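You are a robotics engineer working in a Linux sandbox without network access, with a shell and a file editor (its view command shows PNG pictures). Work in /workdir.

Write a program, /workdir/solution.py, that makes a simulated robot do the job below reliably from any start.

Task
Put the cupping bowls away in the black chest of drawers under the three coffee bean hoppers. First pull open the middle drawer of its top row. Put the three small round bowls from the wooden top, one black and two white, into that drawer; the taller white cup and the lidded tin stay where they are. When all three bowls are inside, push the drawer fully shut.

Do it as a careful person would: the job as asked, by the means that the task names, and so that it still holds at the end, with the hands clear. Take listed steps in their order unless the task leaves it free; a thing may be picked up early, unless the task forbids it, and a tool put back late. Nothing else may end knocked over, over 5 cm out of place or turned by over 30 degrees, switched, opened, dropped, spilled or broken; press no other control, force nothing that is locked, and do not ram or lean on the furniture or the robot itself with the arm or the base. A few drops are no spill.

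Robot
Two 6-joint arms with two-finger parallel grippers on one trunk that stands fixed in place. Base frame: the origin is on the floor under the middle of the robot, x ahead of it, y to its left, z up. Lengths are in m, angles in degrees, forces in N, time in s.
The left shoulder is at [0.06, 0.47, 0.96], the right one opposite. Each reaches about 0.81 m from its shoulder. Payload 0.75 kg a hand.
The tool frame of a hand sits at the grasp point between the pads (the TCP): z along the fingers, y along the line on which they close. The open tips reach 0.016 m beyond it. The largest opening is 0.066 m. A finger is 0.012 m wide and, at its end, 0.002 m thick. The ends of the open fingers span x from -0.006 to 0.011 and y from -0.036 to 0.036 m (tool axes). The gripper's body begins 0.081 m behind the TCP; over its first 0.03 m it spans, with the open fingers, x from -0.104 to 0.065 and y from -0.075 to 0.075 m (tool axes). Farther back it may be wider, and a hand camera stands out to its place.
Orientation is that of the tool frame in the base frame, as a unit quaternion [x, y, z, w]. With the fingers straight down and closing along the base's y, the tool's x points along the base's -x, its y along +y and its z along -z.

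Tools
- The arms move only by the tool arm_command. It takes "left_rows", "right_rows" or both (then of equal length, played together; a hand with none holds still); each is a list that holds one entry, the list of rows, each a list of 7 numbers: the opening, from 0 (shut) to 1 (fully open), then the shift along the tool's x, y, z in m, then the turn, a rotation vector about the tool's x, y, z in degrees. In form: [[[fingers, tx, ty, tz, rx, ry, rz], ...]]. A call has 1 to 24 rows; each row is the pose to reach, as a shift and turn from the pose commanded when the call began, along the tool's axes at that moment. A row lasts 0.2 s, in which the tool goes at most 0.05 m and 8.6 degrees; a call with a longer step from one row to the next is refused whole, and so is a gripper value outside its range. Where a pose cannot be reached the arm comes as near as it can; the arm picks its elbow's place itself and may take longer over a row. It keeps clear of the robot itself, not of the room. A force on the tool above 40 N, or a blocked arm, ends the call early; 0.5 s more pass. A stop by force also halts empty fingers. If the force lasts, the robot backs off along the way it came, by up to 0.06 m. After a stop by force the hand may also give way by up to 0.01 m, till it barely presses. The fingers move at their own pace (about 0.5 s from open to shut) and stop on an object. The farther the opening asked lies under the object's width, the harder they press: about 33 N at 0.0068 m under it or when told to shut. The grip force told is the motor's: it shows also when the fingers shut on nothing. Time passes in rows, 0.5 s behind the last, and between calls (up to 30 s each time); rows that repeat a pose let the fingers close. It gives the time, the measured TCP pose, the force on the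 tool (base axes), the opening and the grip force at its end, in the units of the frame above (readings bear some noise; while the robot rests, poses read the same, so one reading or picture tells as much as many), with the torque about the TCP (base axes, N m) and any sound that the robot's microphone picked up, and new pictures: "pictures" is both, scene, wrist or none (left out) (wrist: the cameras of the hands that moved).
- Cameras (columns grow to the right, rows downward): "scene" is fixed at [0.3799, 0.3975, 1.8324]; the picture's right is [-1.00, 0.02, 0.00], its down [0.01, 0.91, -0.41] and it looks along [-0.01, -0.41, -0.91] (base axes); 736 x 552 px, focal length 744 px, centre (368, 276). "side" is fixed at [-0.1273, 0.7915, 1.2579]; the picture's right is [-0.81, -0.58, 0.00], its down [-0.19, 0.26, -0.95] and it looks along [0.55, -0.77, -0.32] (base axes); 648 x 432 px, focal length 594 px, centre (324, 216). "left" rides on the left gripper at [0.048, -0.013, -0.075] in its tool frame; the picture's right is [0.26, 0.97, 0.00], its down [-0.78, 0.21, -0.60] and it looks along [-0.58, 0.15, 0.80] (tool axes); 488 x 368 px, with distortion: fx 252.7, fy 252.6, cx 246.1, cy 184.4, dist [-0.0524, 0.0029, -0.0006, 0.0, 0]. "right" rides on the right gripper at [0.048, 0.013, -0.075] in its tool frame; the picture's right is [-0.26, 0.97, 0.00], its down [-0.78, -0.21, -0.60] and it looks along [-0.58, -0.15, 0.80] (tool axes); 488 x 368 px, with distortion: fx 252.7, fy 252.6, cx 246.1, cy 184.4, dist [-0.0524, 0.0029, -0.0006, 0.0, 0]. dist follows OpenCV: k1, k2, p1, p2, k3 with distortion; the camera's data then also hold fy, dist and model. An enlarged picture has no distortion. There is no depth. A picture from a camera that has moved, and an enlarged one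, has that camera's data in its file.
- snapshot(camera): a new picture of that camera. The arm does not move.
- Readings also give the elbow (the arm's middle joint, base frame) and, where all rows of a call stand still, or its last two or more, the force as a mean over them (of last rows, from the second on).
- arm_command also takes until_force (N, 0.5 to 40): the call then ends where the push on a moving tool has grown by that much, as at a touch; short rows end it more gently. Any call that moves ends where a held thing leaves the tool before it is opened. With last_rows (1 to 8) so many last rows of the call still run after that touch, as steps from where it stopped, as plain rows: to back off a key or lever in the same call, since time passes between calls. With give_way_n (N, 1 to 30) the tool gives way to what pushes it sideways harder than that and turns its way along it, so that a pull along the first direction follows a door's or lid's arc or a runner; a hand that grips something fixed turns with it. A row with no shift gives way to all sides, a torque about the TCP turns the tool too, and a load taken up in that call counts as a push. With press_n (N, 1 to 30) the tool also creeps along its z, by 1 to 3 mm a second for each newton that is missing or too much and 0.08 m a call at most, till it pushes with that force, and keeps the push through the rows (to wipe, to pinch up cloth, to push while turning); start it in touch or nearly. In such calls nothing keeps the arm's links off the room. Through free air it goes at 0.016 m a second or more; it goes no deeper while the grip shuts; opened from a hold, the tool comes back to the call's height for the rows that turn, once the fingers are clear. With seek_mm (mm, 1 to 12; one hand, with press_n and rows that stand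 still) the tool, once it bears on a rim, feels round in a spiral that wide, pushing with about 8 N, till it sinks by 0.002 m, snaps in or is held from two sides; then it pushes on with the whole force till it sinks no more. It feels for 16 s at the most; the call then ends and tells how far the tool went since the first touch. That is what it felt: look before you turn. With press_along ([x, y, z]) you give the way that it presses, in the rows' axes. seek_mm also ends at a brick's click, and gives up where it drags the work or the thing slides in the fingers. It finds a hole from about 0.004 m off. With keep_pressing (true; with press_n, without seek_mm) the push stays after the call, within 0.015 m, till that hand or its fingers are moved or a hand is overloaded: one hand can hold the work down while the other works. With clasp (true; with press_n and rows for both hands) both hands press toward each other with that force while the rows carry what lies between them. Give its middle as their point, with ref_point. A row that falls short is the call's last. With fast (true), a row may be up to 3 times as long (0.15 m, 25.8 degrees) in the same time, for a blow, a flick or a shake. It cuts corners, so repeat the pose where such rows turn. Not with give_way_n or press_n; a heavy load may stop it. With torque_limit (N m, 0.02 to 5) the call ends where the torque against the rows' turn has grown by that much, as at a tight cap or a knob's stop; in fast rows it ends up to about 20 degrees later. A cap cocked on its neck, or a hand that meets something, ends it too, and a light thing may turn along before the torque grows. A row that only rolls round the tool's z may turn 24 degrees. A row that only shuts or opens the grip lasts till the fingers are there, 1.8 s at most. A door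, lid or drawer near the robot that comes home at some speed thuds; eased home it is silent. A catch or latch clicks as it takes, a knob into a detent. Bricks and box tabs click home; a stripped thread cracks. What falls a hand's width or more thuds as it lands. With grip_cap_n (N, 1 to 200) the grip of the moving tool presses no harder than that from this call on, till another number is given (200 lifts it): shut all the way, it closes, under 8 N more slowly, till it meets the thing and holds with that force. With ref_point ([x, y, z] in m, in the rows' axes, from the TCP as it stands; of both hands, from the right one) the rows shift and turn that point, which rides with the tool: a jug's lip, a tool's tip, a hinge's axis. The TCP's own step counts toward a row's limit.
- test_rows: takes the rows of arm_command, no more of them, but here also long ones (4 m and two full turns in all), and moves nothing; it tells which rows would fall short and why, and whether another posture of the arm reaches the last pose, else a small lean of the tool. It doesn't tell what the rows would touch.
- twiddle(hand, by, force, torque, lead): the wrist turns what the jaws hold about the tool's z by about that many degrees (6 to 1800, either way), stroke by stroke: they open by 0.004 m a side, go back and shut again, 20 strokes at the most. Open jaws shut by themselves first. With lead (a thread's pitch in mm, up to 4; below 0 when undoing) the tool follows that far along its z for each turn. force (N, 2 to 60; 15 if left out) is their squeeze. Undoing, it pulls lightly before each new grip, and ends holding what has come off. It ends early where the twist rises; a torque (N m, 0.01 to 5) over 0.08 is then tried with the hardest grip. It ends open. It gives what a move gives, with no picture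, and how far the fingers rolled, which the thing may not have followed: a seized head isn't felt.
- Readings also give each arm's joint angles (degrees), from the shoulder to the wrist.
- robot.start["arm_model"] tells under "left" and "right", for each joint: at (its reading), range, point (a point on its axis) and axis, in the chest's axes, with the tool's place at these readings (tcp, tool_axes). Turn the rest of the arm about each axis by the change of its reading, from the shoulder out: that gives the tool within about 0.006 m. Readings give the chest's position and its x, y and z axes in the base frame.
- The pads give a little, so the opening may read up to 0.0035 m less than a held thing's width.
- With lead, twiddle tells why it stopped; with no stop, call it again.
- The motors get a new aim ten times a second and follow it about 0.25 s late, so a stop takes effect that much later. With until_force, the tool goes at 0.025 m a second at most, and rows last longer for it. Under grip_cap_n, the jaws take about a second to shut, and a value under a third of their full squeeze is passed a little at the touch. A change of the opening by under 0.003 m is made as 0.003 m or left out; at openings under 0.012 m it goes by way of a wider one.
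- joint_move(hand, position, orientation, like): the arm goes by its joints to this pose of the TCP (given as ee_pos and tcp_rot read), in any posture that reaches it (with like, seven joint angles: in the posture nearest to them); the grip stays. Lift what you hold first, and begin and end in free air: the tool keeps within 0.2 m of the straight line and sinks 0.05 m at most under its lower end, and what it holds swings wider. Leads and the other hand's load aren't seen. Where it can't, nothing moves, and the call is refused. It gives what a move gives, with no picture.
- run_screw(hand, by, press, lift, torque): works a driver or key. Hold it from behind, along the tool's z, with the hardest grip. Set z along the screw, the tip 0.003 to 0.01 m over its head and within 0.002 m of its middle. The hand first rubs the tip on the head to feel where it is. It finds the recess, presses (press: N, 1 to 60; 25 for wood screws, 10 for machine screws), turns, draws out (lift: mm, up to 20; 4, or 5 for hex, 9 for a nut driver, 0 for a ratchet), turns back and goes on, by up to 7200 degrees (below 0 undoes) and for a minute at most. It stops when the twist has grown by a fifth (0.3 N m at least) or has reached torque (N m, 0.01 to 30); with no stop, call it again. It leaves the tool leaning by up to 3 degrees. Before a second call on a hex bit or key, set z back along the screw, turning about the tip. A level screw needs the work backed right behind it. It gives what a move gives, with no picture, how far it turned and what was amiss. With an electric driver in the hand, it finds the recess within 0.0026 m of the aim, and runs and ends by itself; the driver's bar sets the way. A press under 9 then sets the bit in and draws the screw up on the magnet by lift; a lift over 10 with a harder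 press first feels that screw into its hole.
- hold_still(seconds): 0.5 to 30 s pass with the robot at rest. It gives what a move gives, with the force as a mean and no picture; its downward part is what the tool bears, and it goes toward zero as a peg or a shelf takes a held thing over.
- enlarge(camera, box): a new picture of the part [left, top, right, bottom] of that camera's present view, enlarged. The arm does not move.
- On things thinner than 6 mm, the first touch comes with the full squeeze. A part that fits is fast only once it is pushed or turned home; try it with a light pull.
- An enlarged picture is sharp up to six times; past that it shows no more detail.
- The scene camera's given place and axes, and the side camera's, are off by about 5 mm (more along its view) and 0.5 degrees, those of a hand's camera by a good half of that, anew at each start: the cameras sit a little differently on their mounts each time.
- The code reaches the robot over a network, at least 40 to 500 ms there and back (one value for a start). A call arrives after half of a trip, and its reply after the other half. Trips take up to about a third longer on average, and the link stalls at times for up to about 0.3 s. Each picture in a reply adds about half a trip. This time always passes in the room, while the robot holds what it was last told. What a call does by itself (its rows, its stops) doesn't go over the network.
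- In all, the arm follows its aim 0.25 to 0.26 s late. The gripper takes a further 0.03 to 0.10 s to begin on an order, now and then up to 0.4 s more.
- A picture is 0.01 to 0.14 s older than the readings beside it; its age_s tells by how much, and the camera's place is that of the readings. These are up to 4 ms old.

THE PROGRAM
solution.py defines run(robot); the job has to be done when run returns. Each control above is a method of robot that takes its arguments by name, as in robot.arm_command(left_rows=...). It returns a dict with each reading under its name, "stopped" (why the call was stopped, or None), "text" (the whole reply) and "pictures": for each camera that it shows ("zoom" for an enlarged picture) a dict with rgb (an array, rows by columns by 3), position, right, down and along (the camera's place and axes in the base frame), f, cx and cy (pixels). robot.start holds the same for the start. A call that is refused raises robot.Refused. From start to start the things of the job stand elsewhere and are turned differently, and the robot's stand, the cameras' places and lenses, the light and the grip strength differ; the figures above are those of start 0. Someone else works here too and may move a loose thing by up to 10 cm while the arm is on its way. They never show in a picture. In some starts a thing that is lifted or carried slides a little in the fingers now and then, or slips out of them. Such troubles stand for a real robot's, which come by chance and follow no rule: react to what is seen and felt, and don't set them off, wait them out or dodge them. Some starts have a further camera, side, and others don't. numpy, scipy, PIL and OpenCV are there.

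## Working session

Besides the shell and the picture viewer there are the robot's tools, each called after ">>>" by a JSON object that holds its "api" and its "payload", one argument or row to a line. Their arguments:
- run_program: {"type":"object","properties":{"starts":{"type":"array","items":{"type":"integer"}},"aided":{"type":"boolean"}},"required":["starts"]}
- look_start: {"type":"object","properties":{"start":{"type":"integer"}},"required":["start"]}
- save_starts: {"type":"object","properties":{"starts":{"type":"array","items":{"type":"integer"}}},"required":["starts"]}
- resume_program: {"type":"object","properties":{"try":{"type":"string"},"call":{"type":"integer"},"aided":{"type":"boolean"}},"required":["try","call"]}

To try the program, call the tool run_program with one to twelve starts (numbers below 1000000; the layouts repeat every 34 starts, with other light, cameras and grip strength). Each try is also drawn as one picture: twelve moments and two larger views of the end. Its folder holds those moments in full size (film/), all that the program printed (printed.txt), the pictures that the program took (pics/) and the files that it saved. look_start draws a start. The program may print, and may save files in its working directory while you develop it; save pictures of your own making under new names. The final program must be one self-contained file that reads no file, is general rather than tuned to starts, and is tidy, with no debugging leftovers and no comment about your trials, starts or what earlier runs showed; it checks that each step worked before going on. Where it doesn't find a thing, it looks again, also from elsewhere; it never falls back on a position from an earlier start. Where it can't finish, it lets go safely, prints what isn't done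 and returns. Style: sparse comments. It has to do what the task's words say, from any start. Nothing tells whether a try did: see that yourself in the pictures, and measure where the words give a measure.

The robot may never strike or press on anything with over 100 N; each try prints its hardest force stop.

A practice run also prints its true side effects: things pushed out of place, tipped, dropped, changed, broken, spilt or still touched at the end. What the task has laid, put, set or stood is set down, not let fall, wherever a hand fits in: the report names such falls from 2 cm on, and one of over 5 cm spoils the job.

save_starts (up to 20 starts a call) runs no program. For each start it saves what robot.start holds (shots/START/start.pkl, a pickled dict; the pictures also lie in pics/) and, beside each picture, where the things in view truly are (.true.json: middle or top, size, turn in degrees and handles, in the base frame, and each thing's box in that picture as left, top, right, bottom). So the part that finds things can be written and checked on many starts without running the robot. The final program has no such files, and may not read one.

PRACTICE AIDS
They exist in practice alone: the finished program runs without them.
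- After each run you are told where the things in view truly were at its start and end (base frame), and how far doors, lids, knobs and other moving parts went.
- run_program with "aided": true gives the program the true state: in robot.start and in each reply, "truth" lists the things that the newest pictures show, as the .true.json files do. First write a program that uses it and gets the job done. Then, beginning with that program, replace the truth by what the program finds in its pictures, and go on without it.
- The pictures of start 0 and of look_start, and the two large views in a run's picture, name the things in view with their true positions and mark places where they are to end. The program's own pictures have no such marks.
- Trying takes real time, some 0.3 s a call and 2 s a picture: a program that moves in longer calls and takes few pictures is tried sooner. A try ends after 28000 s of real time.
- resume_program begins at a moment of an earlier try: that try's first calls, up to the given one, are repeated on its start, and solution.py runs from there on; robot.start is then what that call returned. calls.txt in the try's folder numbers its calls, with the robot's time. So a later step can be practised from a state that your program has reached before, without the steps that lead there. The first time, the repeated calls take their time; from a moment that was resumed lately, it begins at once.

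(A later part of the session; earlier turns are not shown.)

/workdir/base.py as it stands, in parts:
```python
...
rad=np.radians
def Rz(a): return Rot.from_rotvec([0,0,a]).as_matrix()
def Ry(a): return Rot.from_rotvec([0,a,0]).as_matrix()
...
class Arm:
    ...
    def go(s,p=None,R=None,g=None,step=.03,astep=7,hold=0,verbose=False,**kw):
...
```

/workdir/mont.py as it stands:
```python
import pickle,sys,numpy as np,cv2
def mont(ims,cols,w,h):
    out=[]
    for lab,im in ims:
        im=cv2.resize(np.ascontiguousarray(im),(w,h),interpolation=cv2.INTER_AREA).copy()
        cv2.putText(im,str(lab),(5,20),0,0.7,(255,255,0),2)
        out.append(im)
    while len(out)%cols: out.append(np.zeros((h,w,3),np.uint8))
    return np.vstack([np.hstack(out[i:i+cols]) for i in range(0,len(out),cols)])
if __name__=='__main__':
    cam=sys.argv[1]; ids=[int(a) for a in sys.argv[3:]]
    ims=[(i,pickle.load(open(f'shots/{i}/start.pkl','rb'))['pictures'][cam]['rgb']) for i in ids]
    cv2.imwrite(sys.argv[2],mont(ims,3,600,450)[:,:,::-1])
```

View /workdir/runs/003_start2/film.png

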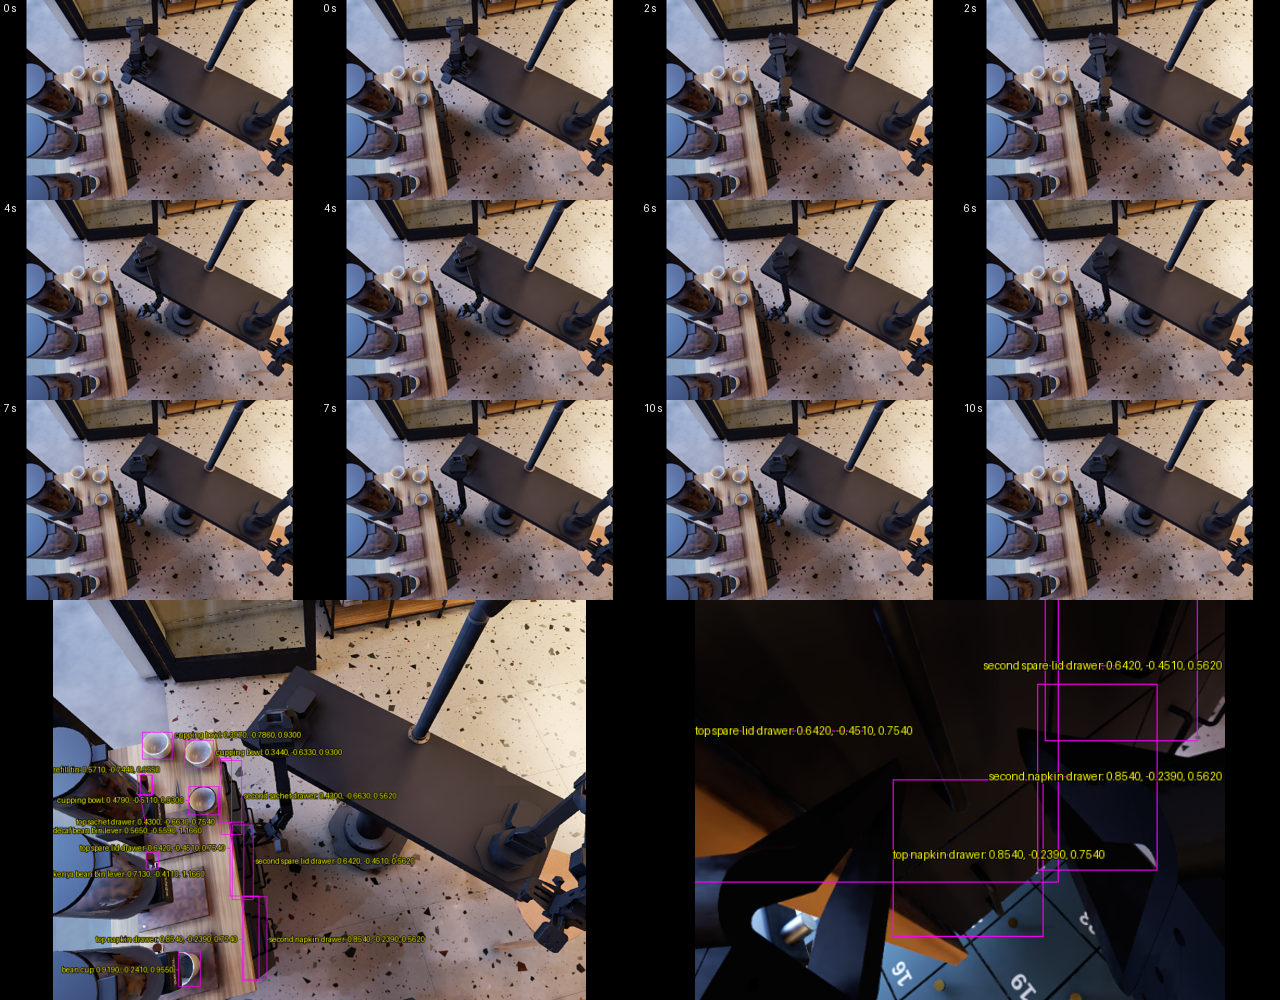

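```bash
cd /workdir; cat > show.py <<'E'
import sys,cv2,numpy as np,os
from mont import mont
out,cols,w,gam=sys.argv[1],int(sys.argv[2]),int(sys.argv[3]),float(sys.argv[4])
ims=[]
for f in sys.argv[5:]:
    im=cv2.imread(f)
    im=(255*(im/255.)**gam).astype(np.uint8)
    ims.append((os.path.basename(f)[:-4],im))
cv2.imwrite(out,mont(ims,cols,w,w*3//4))
E
python3 show.py view/a.png 2 800 0.5 runs/003_start2/pics/00[1-4]_right.png
```

```text
(no output)
```

View /workdir/view/a.png

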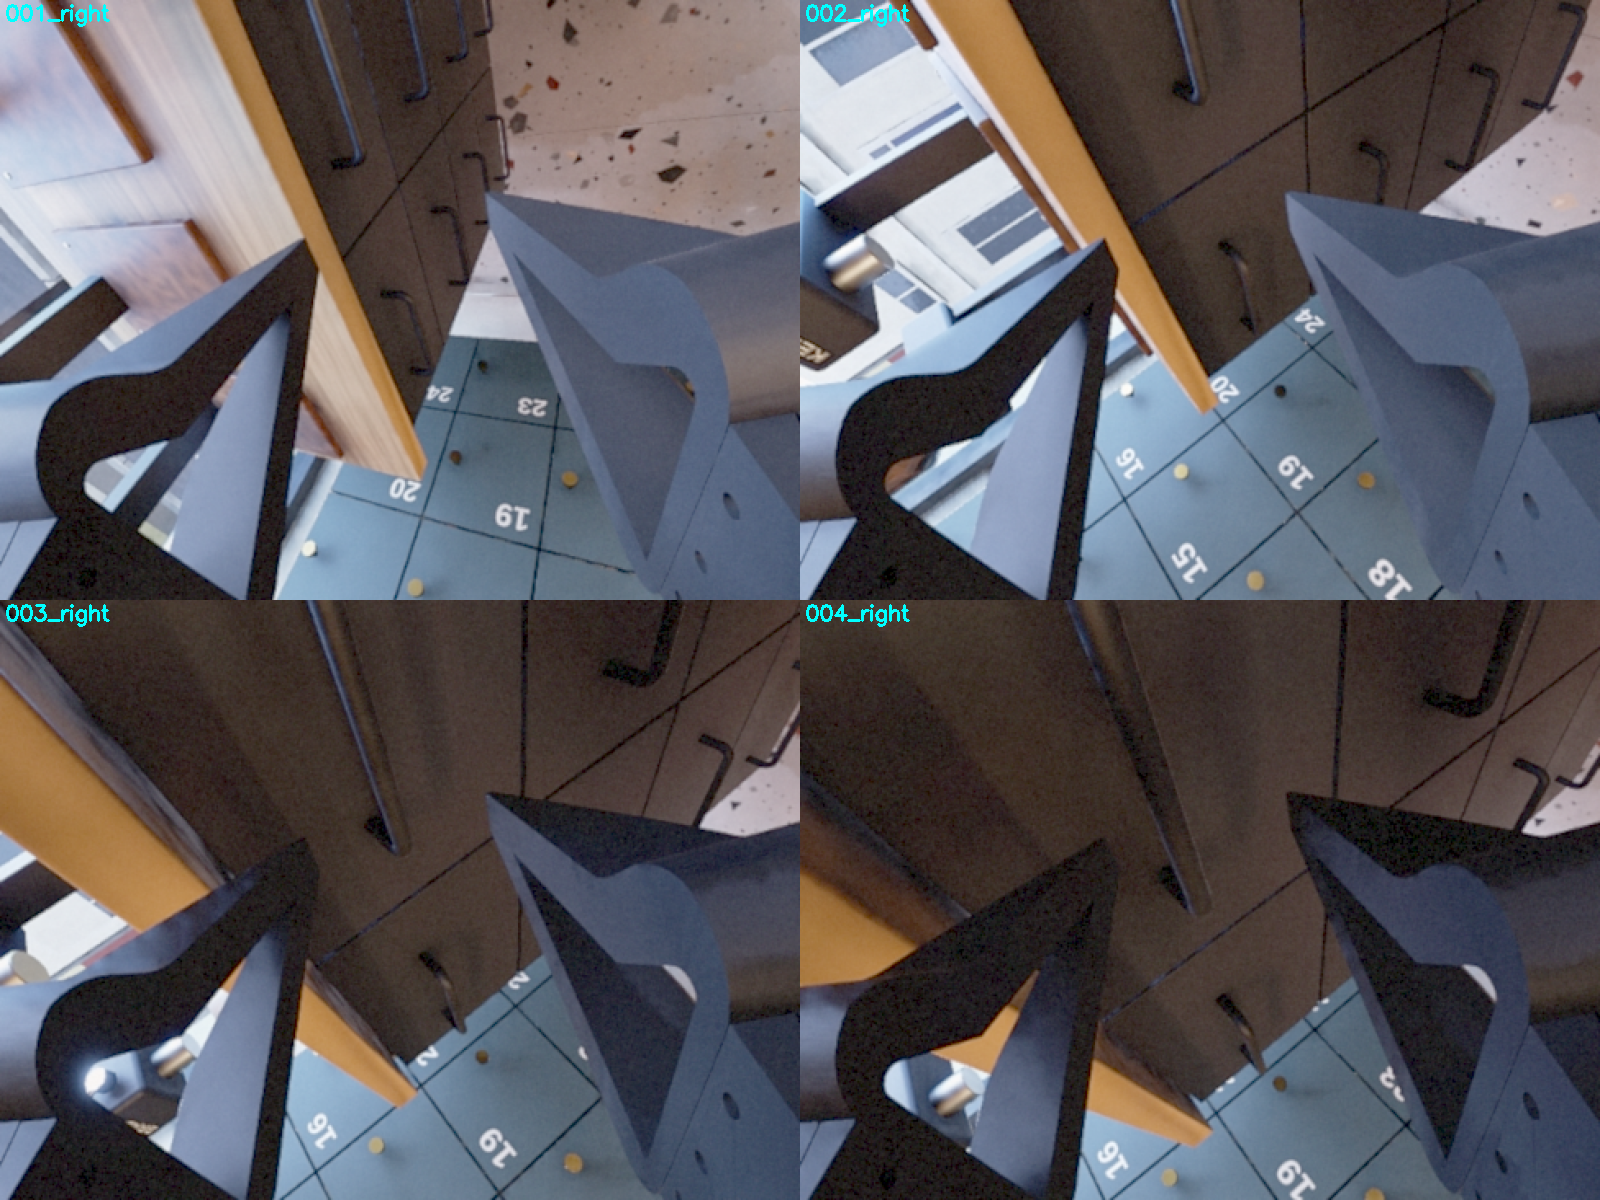

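```bash
cd /workdir; cat base.py > solution.py; cat >> solution.py <<'E'
def run(robot):
    d=[t for t in robot.start['truth'] if 'spare lid' in t['name']][0]
    h=np.array(d['handles'][0]);a=-np.array(d['axis']);C=Rz(np.arctan2(a[1],a[0]))
    A=Arm(robot,'right')
    def tool(a,b):
        a,b=rad(a),rad(b)
        y=np.array([np.cos(a),0,np.sin(a)]);z=np.cos(b)*np.array([np.sin(a),0,-np.cos(a)])+np.sin(b)*np.array([0,1,0])
        y=-y
        return C@np.stack([np.cross(y,z),y,z],1)
    R=tool(60,15)
    A.go(h+C@[-.15,0,.25],tool(20,0),g=.6)
    A.go(h+C@[-.15,0,.1],R)
    A.go(h-R[:,2]*.04,R)
    A.go(h,R,step=.01,pictures='wrist')
    A.go(g=0,hold=3,pictures='wrist')
    for k in range(1,8):
        A.go(h+C@[-.03*k,0,0],tool(60-4*k,15),step=.01)
    A.go(h+C@[-.225,0,0],step=.005,pictures='both')
    robot.snapshot(camera='side')
    A.go(g=.4,hold=3)
    A.go(A.cp-A.cR[:,2]*.05,step=.01)
    A.go(h+C@[-.22,0,.25],tool(0,0),g=1,pictures='both')
    A.go(h+C@[-.1,0,.2],tool(0,0),g=1,pictures='both')
    A.go(h+C@[-.13,0,.25],C@Ry(np.pi-.5),g=1,pictures='both')
    A.go(h+C@[-.13,-.1,.3],C@Rz(1.2)@Ry(np.pi-.9),g=1,pictures='both')
    robot.snapshot(camera='side')
    A.go(h+C@[-.2,-.25,.35],tool(0,0),g=1,pictures='both')
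    robot.snapshot(camera='side')
    import pickle
    r=robot.snapshot(camera='scene');p=r['pictures']['scene']
    q=h+C@[-.1,0,0]-p['position'];z=q@p['along'];x=q@p['right']/z*p['f']+p['cx'];y=q@p['down']/z*p['f']+p['cy']
    robot.enlarge(camera='scene',box=[int(x-100),int(y-75),int(x+100),int(y+75)])
E
```

```text
(no output)
```

>>> {"api": "run_program", "payload": {
  "starts": [20],
  "aided": true
}}

```text
start 20: the program ran to its end; ended at 36 s after 25 calls; force stops 0; side effects: none; picture: runs/004_start20/film.png
truly, at the start (base frame, m): top spare lid drawer middle [0.642, -0.381, 0.754], slid to 0.0 (shut 0.0, open 0.218); cupping bowl middle [0.403, -0.504, 0.93], turned 88.0 degrees; cupping bowl middle [0.518, -0.401, 0.93], turned 45.0 degrees; cupping bowl middle [0.515, -0.581, 0.93], turned 45.0 degrees; decaf bean bin lever middle [0.565, -0.489, 1.166], turned to -0.0 degrees (shut 0.0, open 50.0); locker door nine middle [0.724, 0.51, 1.208], turned to 0.0 degrees (shut 0.0, open 95.0); kenya bean bin lever middle [0.713, -0.34, 1.166], turned to -0.0 degrees (shut 0.0, open 50.0)
truly, at the end (base frame, m): top spare lid drawer middle [0.488, -0.226, 0.754], slid to 0.2184 (shut 0.0, open 0.218); cupping bowl middle [0.403, -0.504, 0.93], turned 88.0 degrees; inside of the top spare lid drawer top [0.526, -0.265, 0.696], turned -135.0 degrees; cupping bowl middle [0.518, -0.401, 0.93], turned 45.0 degrees; cupping bowl middle [0.515, -0.581, 0.93], turned 45.0 degrees; decaf bean bin lever middle [0.565, -0.489, 1.166], turned to -0.0 degrees (shut 0.0, open 50.0); locker door nine middle [0.724, 0.51, 1.208], turned to 0.0 degrees (shut 0.0, open 95.0)
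truly, parts that move: top spare lid drawer slides from 0 (shut) to 218 (open) mm: 0 at the start, 0 to 218.4 on the way, 218.4 at the end; decaf bean bin lever turns from 0 (shut) to 50 (open) degrees: -0 at the start, -0 to -0 on the way, -0 at the end; locker door nine turns from 0 (shut) to 95 (open) degrees: 0 at the start, 0 to 0 on the way, 0 at the end; kenya bean bin lever turns from 0 (shut) to 50 (open) degrees: -0 at the start, -0 to -0 on the way, -0 at the end; brazil bean bin lever turns from 0 (shut) to 50 (open) degrees: -0 at the start, -0 to -0 on the way, -0 at the end; top napkin drawer slides from 0 (shut) to 218 (open) mm: 0 at the start, 0 to 0 on the way, 0 at the end; second spare lid drawer slides from 0 (shut) to 218 (open) mm: 0 at the start, 0 to 0 on the way, 0 at the end; top sachet drawer slides from 0 (shut) to 218 (open) mm: 0 at the start, 0 to 0 on the way, 0 at the end
 0.0096 j [ 38.7  44.3   0.  100.1 -90.5  54.1  56.9] None
go right t 10.1 cmd [ 0.5228 -0.2618  0.789 ] err [10.5 -8.9  6.4] [-1.  -1.  -0.8] F [5.5 1.2 5.1] w 0.0099 j [ 40.9  42.8   0.  100.3 -85.   53.2  54.9] None
go right t 11.5 cmd [ 0.5016 -0.2406  0.789 ] err [ 7.8 -6.1  6.7] [-1.  -1.  -0.7] F [5.1 3.1 4.8] w 0.0096 j [ 44.4  41.1   0.  101.  -78.9  52.3  53.2] None
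go right t 13.0 cmd [ 0.4804 -0.2194  0.789 ] err [ 7.9 -5.4  6.3] [-1.  -1.2 -0.5] F [ 2.6 -0.6  6.8] w 0.0096 j [ 47.4  39.5   0.  101.4 -73.4  51.2  51.7] None
go right t 14.2 cmd [ 0.4591 -0.1981  0.789 ] err [ 7.2 -4.7  6.6] [-1.1 -1.1 -0.2] F [-4.1 -7.6 10.6] w 0.0096 j [ 50.3  38.2   0.  101.3 -67.6  50.4  49.8] None
go right t 15.6 cmd [ 0.4379 -0.1769  0.789 ] err [ 7.  -4.1  6.3] [-1.  -1.2 -0.1] F [-1.7 -5.4 10.8] w 0.0096 j [ 53.1  37.3   0.  100.8 -61.8  49.7  48.1] None
go right t 16.8 cmd [ 0.4167 -0.1557  0.789 ] err [ 7.7 -3.9  6.3] [-0.8 -1.2 -0.2] F [-4.4 -8.6 12. ] w 0.0096 j [ 55.6  36.4   0.  100.2 -56.3  48.9  46.5] None
go right t 17.9 cmd [ 0.3955 -0.1345  0.789 ] err [ 7.6 -3.5  5.9] [-0.6 -1.1 -0.2] F [-6.3 -9.9 13.5] w 0.0099 j [ 58.   35.9   0.   99.1 -50.4  48.3  44.5] None
go right t 19.3 cmd [ 0.3849 -0.1239  0.789 ] err [13.1 -9.2  5.7] [-0.7 -0.8 -0.6] F [ -0.8 -17.7   8.2] w 0.0096 j [ 58.9  36.2   0.   98.3 -49.3  49.3  44.6] None
go right t 21.5 cmd [ 0.3849 -0.1239  0.789 ] err [13.1 -9.   5.7] [-0.7 -0.8 -0.6] F [ 0.  -1.9 -1. ] w 0.0267 j [ 58.9  36.2   0.   98.2 -49.3  49.3  44.5] None
go right t 23.3 cmd [ 0.3577 -0.115   0.83  ] err [  1.7  -2.5 -11.9] [-1.5  0.3  0.1] F [ 7.  11.  -7.9] w 0.0267 j [ 64.   32.7   0.   98.8 -44.9  54.2  43. ] None
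go right t 25.4 cmd [ 0.3884 -0.1274  1.039 ] err [-0.2 -0.4 -1.5] [-0.1 -0.7 -0.1] F [-12.6 -13.3  -7.4] w 0.0657 j [46.4 23.5  0.  61.6 -0.5 94.6  1.5] None
go right t 27.1 cmd [ 0.4733 -0.2123  0.989 ] err [-0.4  1.7  4. ] [ 0.  -0.4 -0.2] F [-1.5  0.1  4.3] w 0.0657 j [ 32.2  26.4   0.   65.5  -0.1  87.8 -12.7] None
go right t 30.5 cmd [ 0.4521 -0.1911  1.039 ] err [ 0.4 -1.3 -0.3] [0.1 0.2 0.2] F [-12.3 -14.2  -7.2] w 0.0657 j [ 46.7  23.4   0.   66.1 -28.4  91.2  90.9] None
go right t 33.4 cmd [ 0.3814 -0.2618  1.089 ] err [ 1.8  1.9 -4.5] [-0.6  0.7 -0.4] F [7.7 9.1 4.2] w 0.0657 j [ 39.5 -22.8   0.  122.2 -23.3  33.3  30. ] None
go right t 35.8 cmd [ 0.2258 -0.3184  1.139 ] err [-0.  -2.5 -1.1] [ 0.4 -1.  -0.5] F [ -4.9  -5.6 -10.1] w 0.0657 j [ 42.2 -24.3   0.   98.9  -0.3 104.6  -2.4] None
```

```bash
cd /workdir; head -8 runs/004_start20/printed.txt; ls runs/004_start20/pics | grep png | tr '\n' ' '; cd runs/004_start20/pics; F=$(ls *_right.png | tail -4); Z=$(ls *zoom.png); S=$(ls *_scene.png | tail -2| head -1); cd /workdir; python3 show.py view/a.png 2 900 0.6 $(for f in $F $Z $S; do echo runs/004_start20/pics/$f; done)
```

```text
go right t 2.4 cmd [ 0.4379 -0.1769  1.039 ] err [-0.5 -2.4  1.7] [ 0.   0.4 -0.4] F [-11.4 -12.1  -5.9] w 0.0399 j [ 45.7  23.5   0.   63.1 -19.7  93.8  -0.2] None
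go right t 4.4 cmd [ 0.4379 -0.1769  0.889 ] err [3.4 1.3 4.2] [ 0.7  0.2 -0.3] F [2.1 1.  4.3] w 0.0399 j [ 58.8  31.8   0.   98.  -68.4  69.3  44. ] None
go right t 5.9 cmd [ 0.513  -0.2667  0.8083] err [2.5 1.6 5.8] [ 0.2 -0.2 -0.1] F [1.9 3.6 3.4] w 0.0399 j [ 43.6  39.8   0.  104.  -86.   56.3  56.6] None
go right t 7.3 cmd [ 0.544 -0.283  0.789] err [-0.1 -0.5  1.8] [-0.1  0.3 -0. ] F [-9.6 -5.3  6.5] w 0.0399 j [ 39.1  44.3   0.  100.5 -89.8  53.6  56.9] None
go right t 8.9 cmd [ 0.544 -0.283  0.789] err [ 4.4 -2.9  6.1] [-0.4 -0.6 -0.2] F [-7.7 -7.5 10.8] w 0.0096 j [ 38.7  44.3   0.  100.1 -90.5  54.1  56.9] None
go right t 10.1 cmd [ 0.5228 -0.2618  0.789 ] err [10.5 -8.9  6.4] [-1.  -1.  -0.8] F [5.5 1.2 5.1] w 0.0099 j [ 40.9  42.8   0.  100.3 -85.   53.2  54.9] None
go right t 11.5 cmd [ 0.5016 -0.2406  0.789 ] err [ 7.8 -6.1  6.7] [-1.  -1.  -0.7] F [5.1 3.1 4.8] w 0.0096 j [ 44.4  41.1   0.  101.  -78.9  52.3  53.2] None
go right t 13.0 cmd [ 0.4804 -0.2194  0.789 ] err [ 7.9 -5.4  6.3] [-1.  -1.2 -0.5] F [ 2.6 -0.6  6.8] w 0.0096 j [ 47.4  39.5   0.  101.4 -73.4  51.2  51.7] None
000_left.png 000_right.png 000_scene.png 000_side.png 005_right.png 006_right.png 016_right.png 016_scene.png 017_side.png 020_right.png 020_scene.png 021_right.png 021_scene.png 022_right.png 022_scene.png 023_right.png 023_scene.png 024_side.png 025_right.png 025_scene.png 026_side.png 027_scene.png 028_zoom.png 
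```

View /workdir/view/a.png

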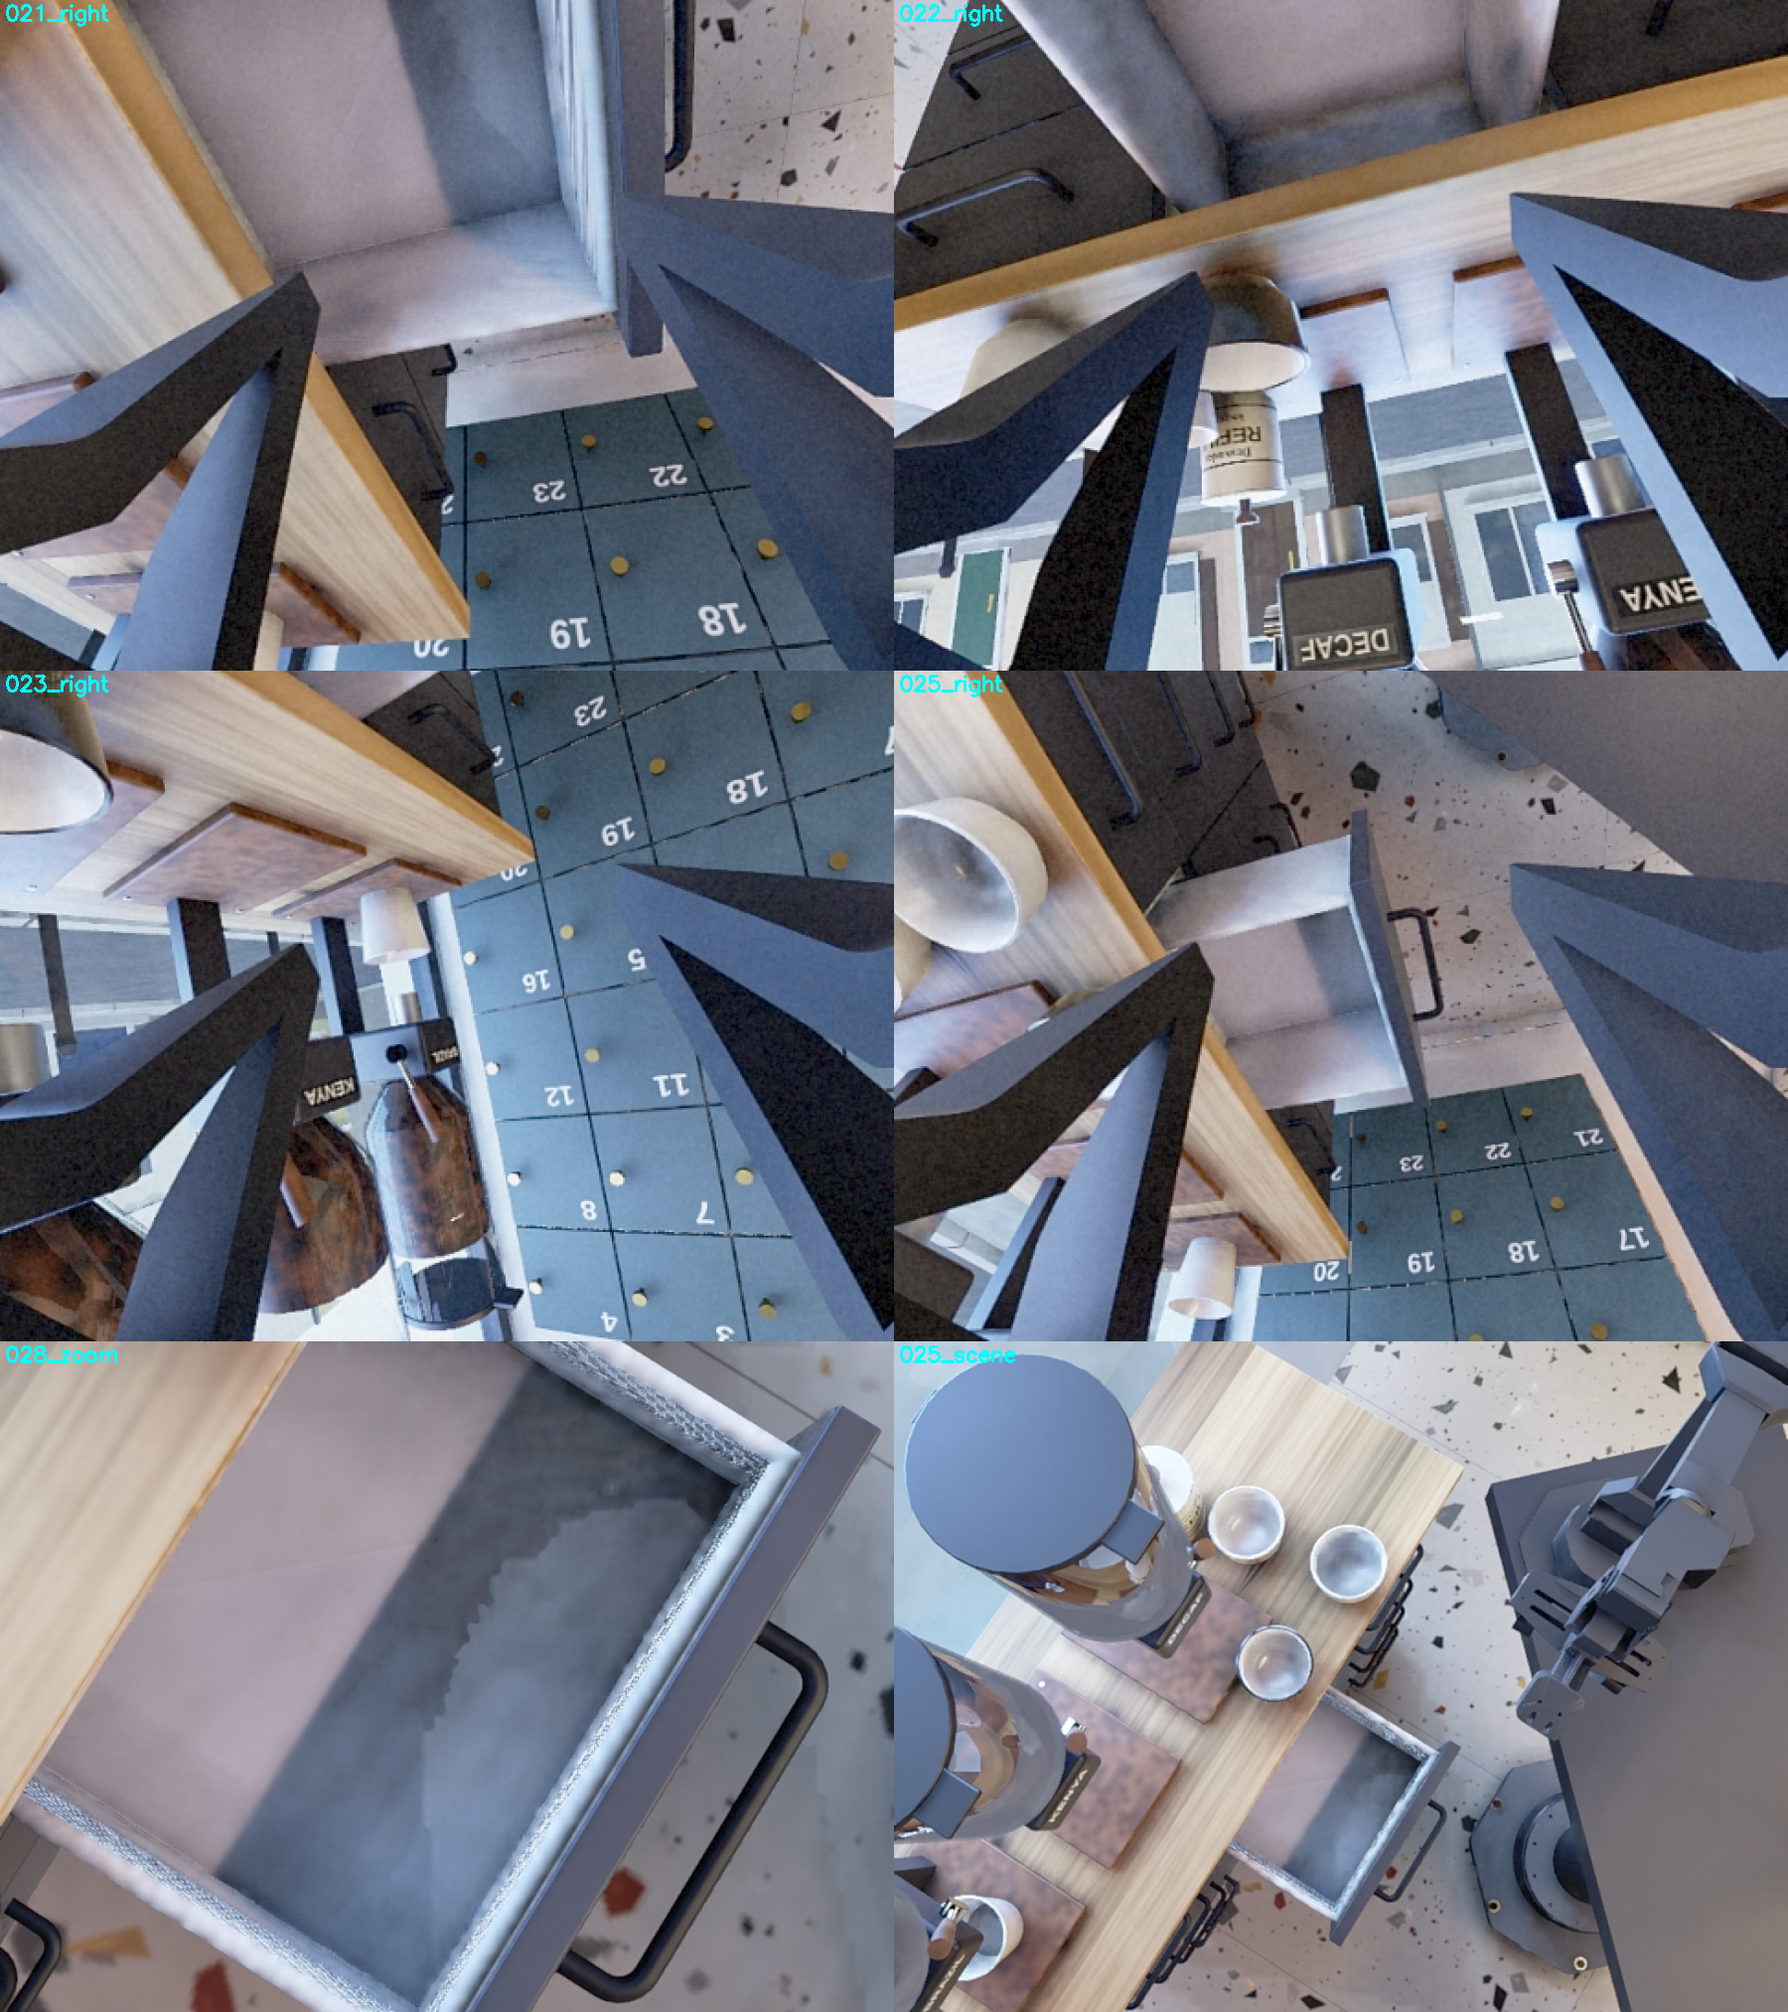

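```bash
cd /workdir; python3 mont.py side view/m2.png 10 11 12 13 14 15 16 17 18 19 20 21 22 23 24 25 26 27 28 29 30 31 32 33; python3 - <<'E'
import cv2
im=cv2.imread('/workdir/view/m2.png');h=im.shape[0]//2
import numpy as np
im=np.hstack([im[:h],im[h:]]);cv2.imwrite('/workdir/view/m2.png',cv2.resize(im,None,fx=.55,fy=.55,interpolation=cv2.INTER_AREA))
E
```

```text
(no output)
```

View /workdir/view/m2.png

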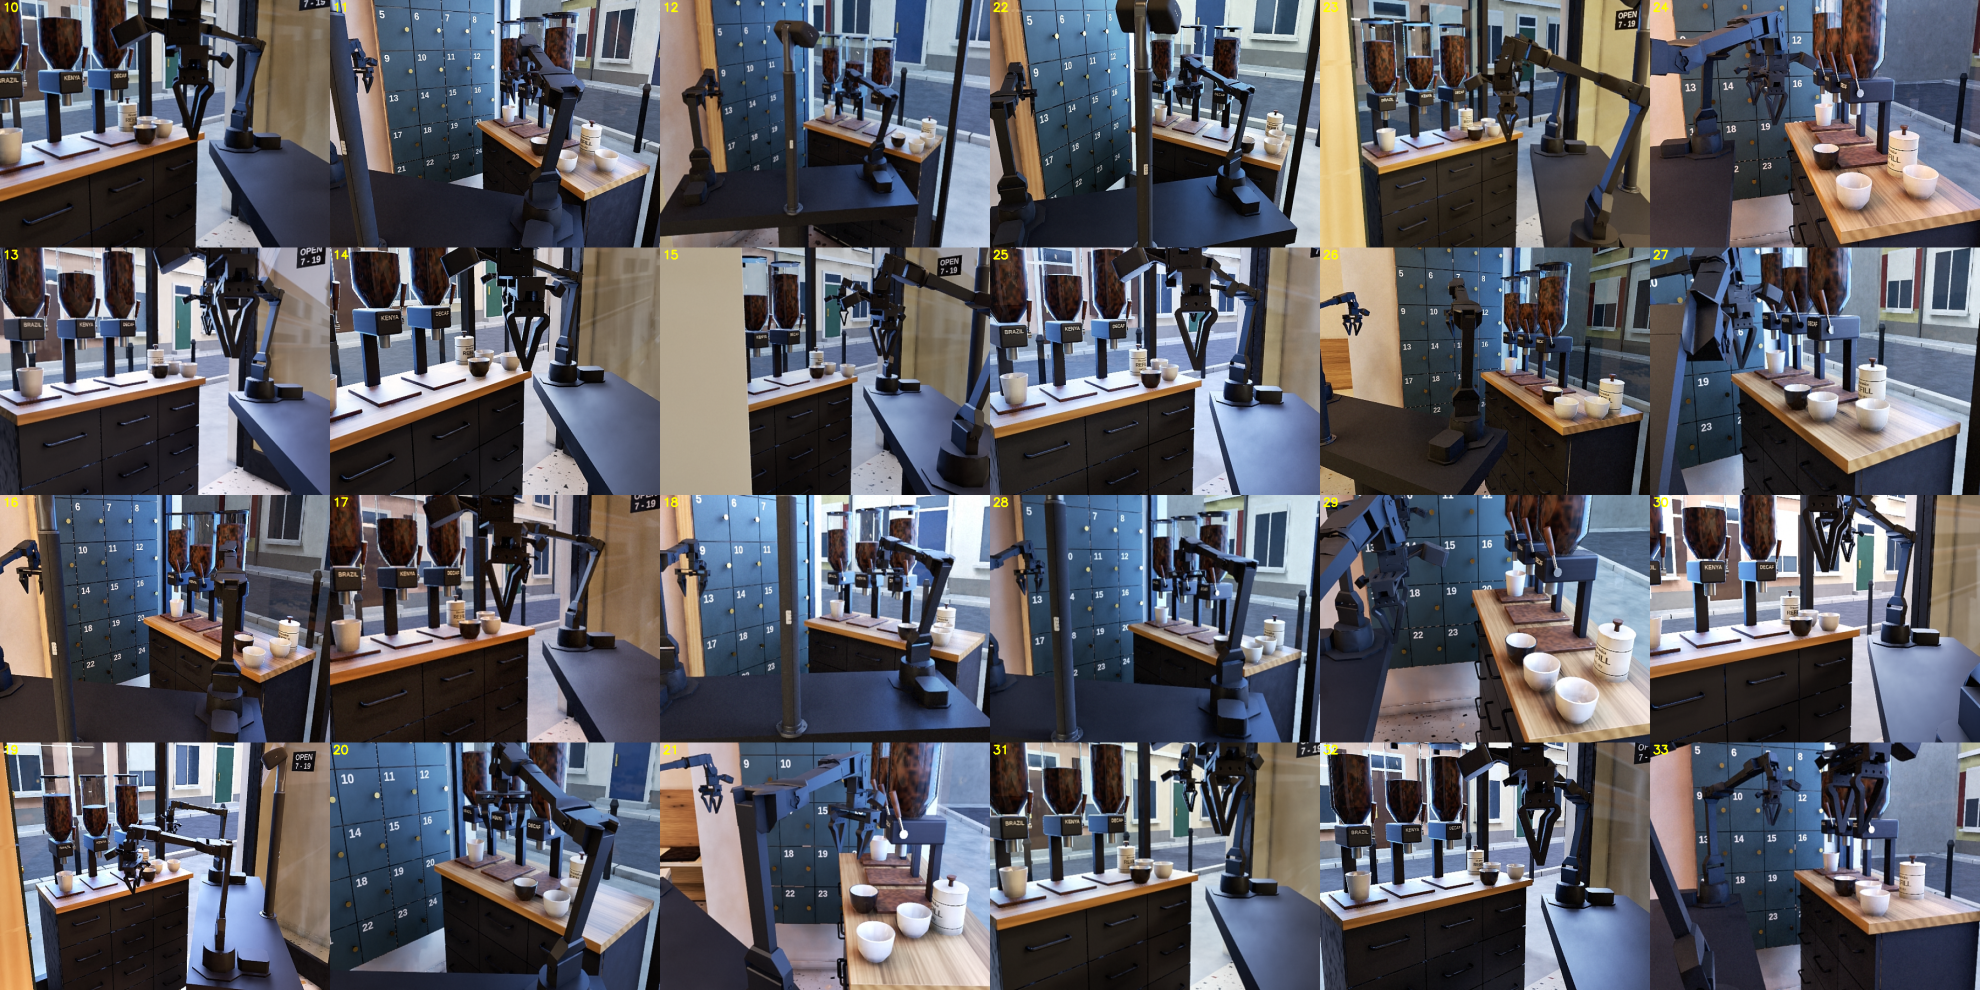

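```bash
cd /workdir; cat base.py > solution.py; cat >> solution.py <<'E'
def zoom(robot,cam,P,half):
    p=robot.start['pictures'][cam]
    q=P-p['position'];z=q@p['along'];x=q@p['right']/z*p['f']+p['cx'];y=q@p['down']/z*p['f']+p['cy']
    w=half/z*p['f'];H,W=p['rgb'].shape[:2]
    b=[int(max(0,x-w)),int(max(0,y-w*.75)),int(min(W,x+w)),int(min(H,y+w*.75))]
    try: return robot.enlarge(camera=cam,box=b)
    except robot.Refused as e: print(e)
def run(robot):
    d=[t for t in robot.start['truth'] if 'spare lid' in t['name']][0]
    h=np.array(d['handles'][0]);a=-np.array(d['axis']);C=Rz(np.arctan2(a[1],a[0]))
    A=Arm(robot,'right')
    def tool(a,b):
        a,b=rad(a),rad(b)
        y=np.array([np.cos(a),0,np.sin(a)]);z=np.cos(b)*np.array([np.sin(a),0,-np.cos(a)])+np.sin(b)*np.array([0,1,0])
        y=-y
        return C@np.stack([np.cross(y,z),y,z],1)
    R=tool(60,15)
    A.go(h+C@[-.15,0,.25],tool(20,0),g=.6)
    zoom(robot,'side',h+C@[.2,-.15,.35],.25)
    zoom(robot,'side',h+C@[.1,-.3,.15],.13)
    A.go(h+C@[-.15,0,.1],R)
    A.go(h-R[:,2]*.04,R)
    A.go(h,R,step=.01)
    A.go(g=0,hold=3)
    zoom(robot,'side',h+C@[-.05,0,.05],.2)
    A.go(h+C@[-.23,0,0],tool(32,15),step=.015)
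    zoom(robot,'side',h+C@[-.15,0,.05],.25)
    A.go(g=.4,hold=3)
    A.go(A.cp-A.cR[:,2]*.05,step=.01)
    A.go(h+C@[-.12,0,.25],tool(0,0),g=1)
    r=zoom(robot,'side',A.p+[0,0,.12],.22)
    A.go(R=C@Ry(np.pi),g=0.1)
    r=zoom(robot,'side',A.p+[0,0,.12],.22)
    r=zoom(robot,'side',h+C@[-.1,0,0],.25)
    A.go(h+C@[-.2,-.3,.35],tool(0,0),g=1)
    r=zoom(robot,'scene',h+C@[-.1,0,0],.25)
    print([t for t in r['truth'] if 'inside' in t['name']])
    r=robot.snapshot(camera='scene')
    print([t for t in r['truth'] if 'inside' in t['name']])
E
```

```text
(no output)
```

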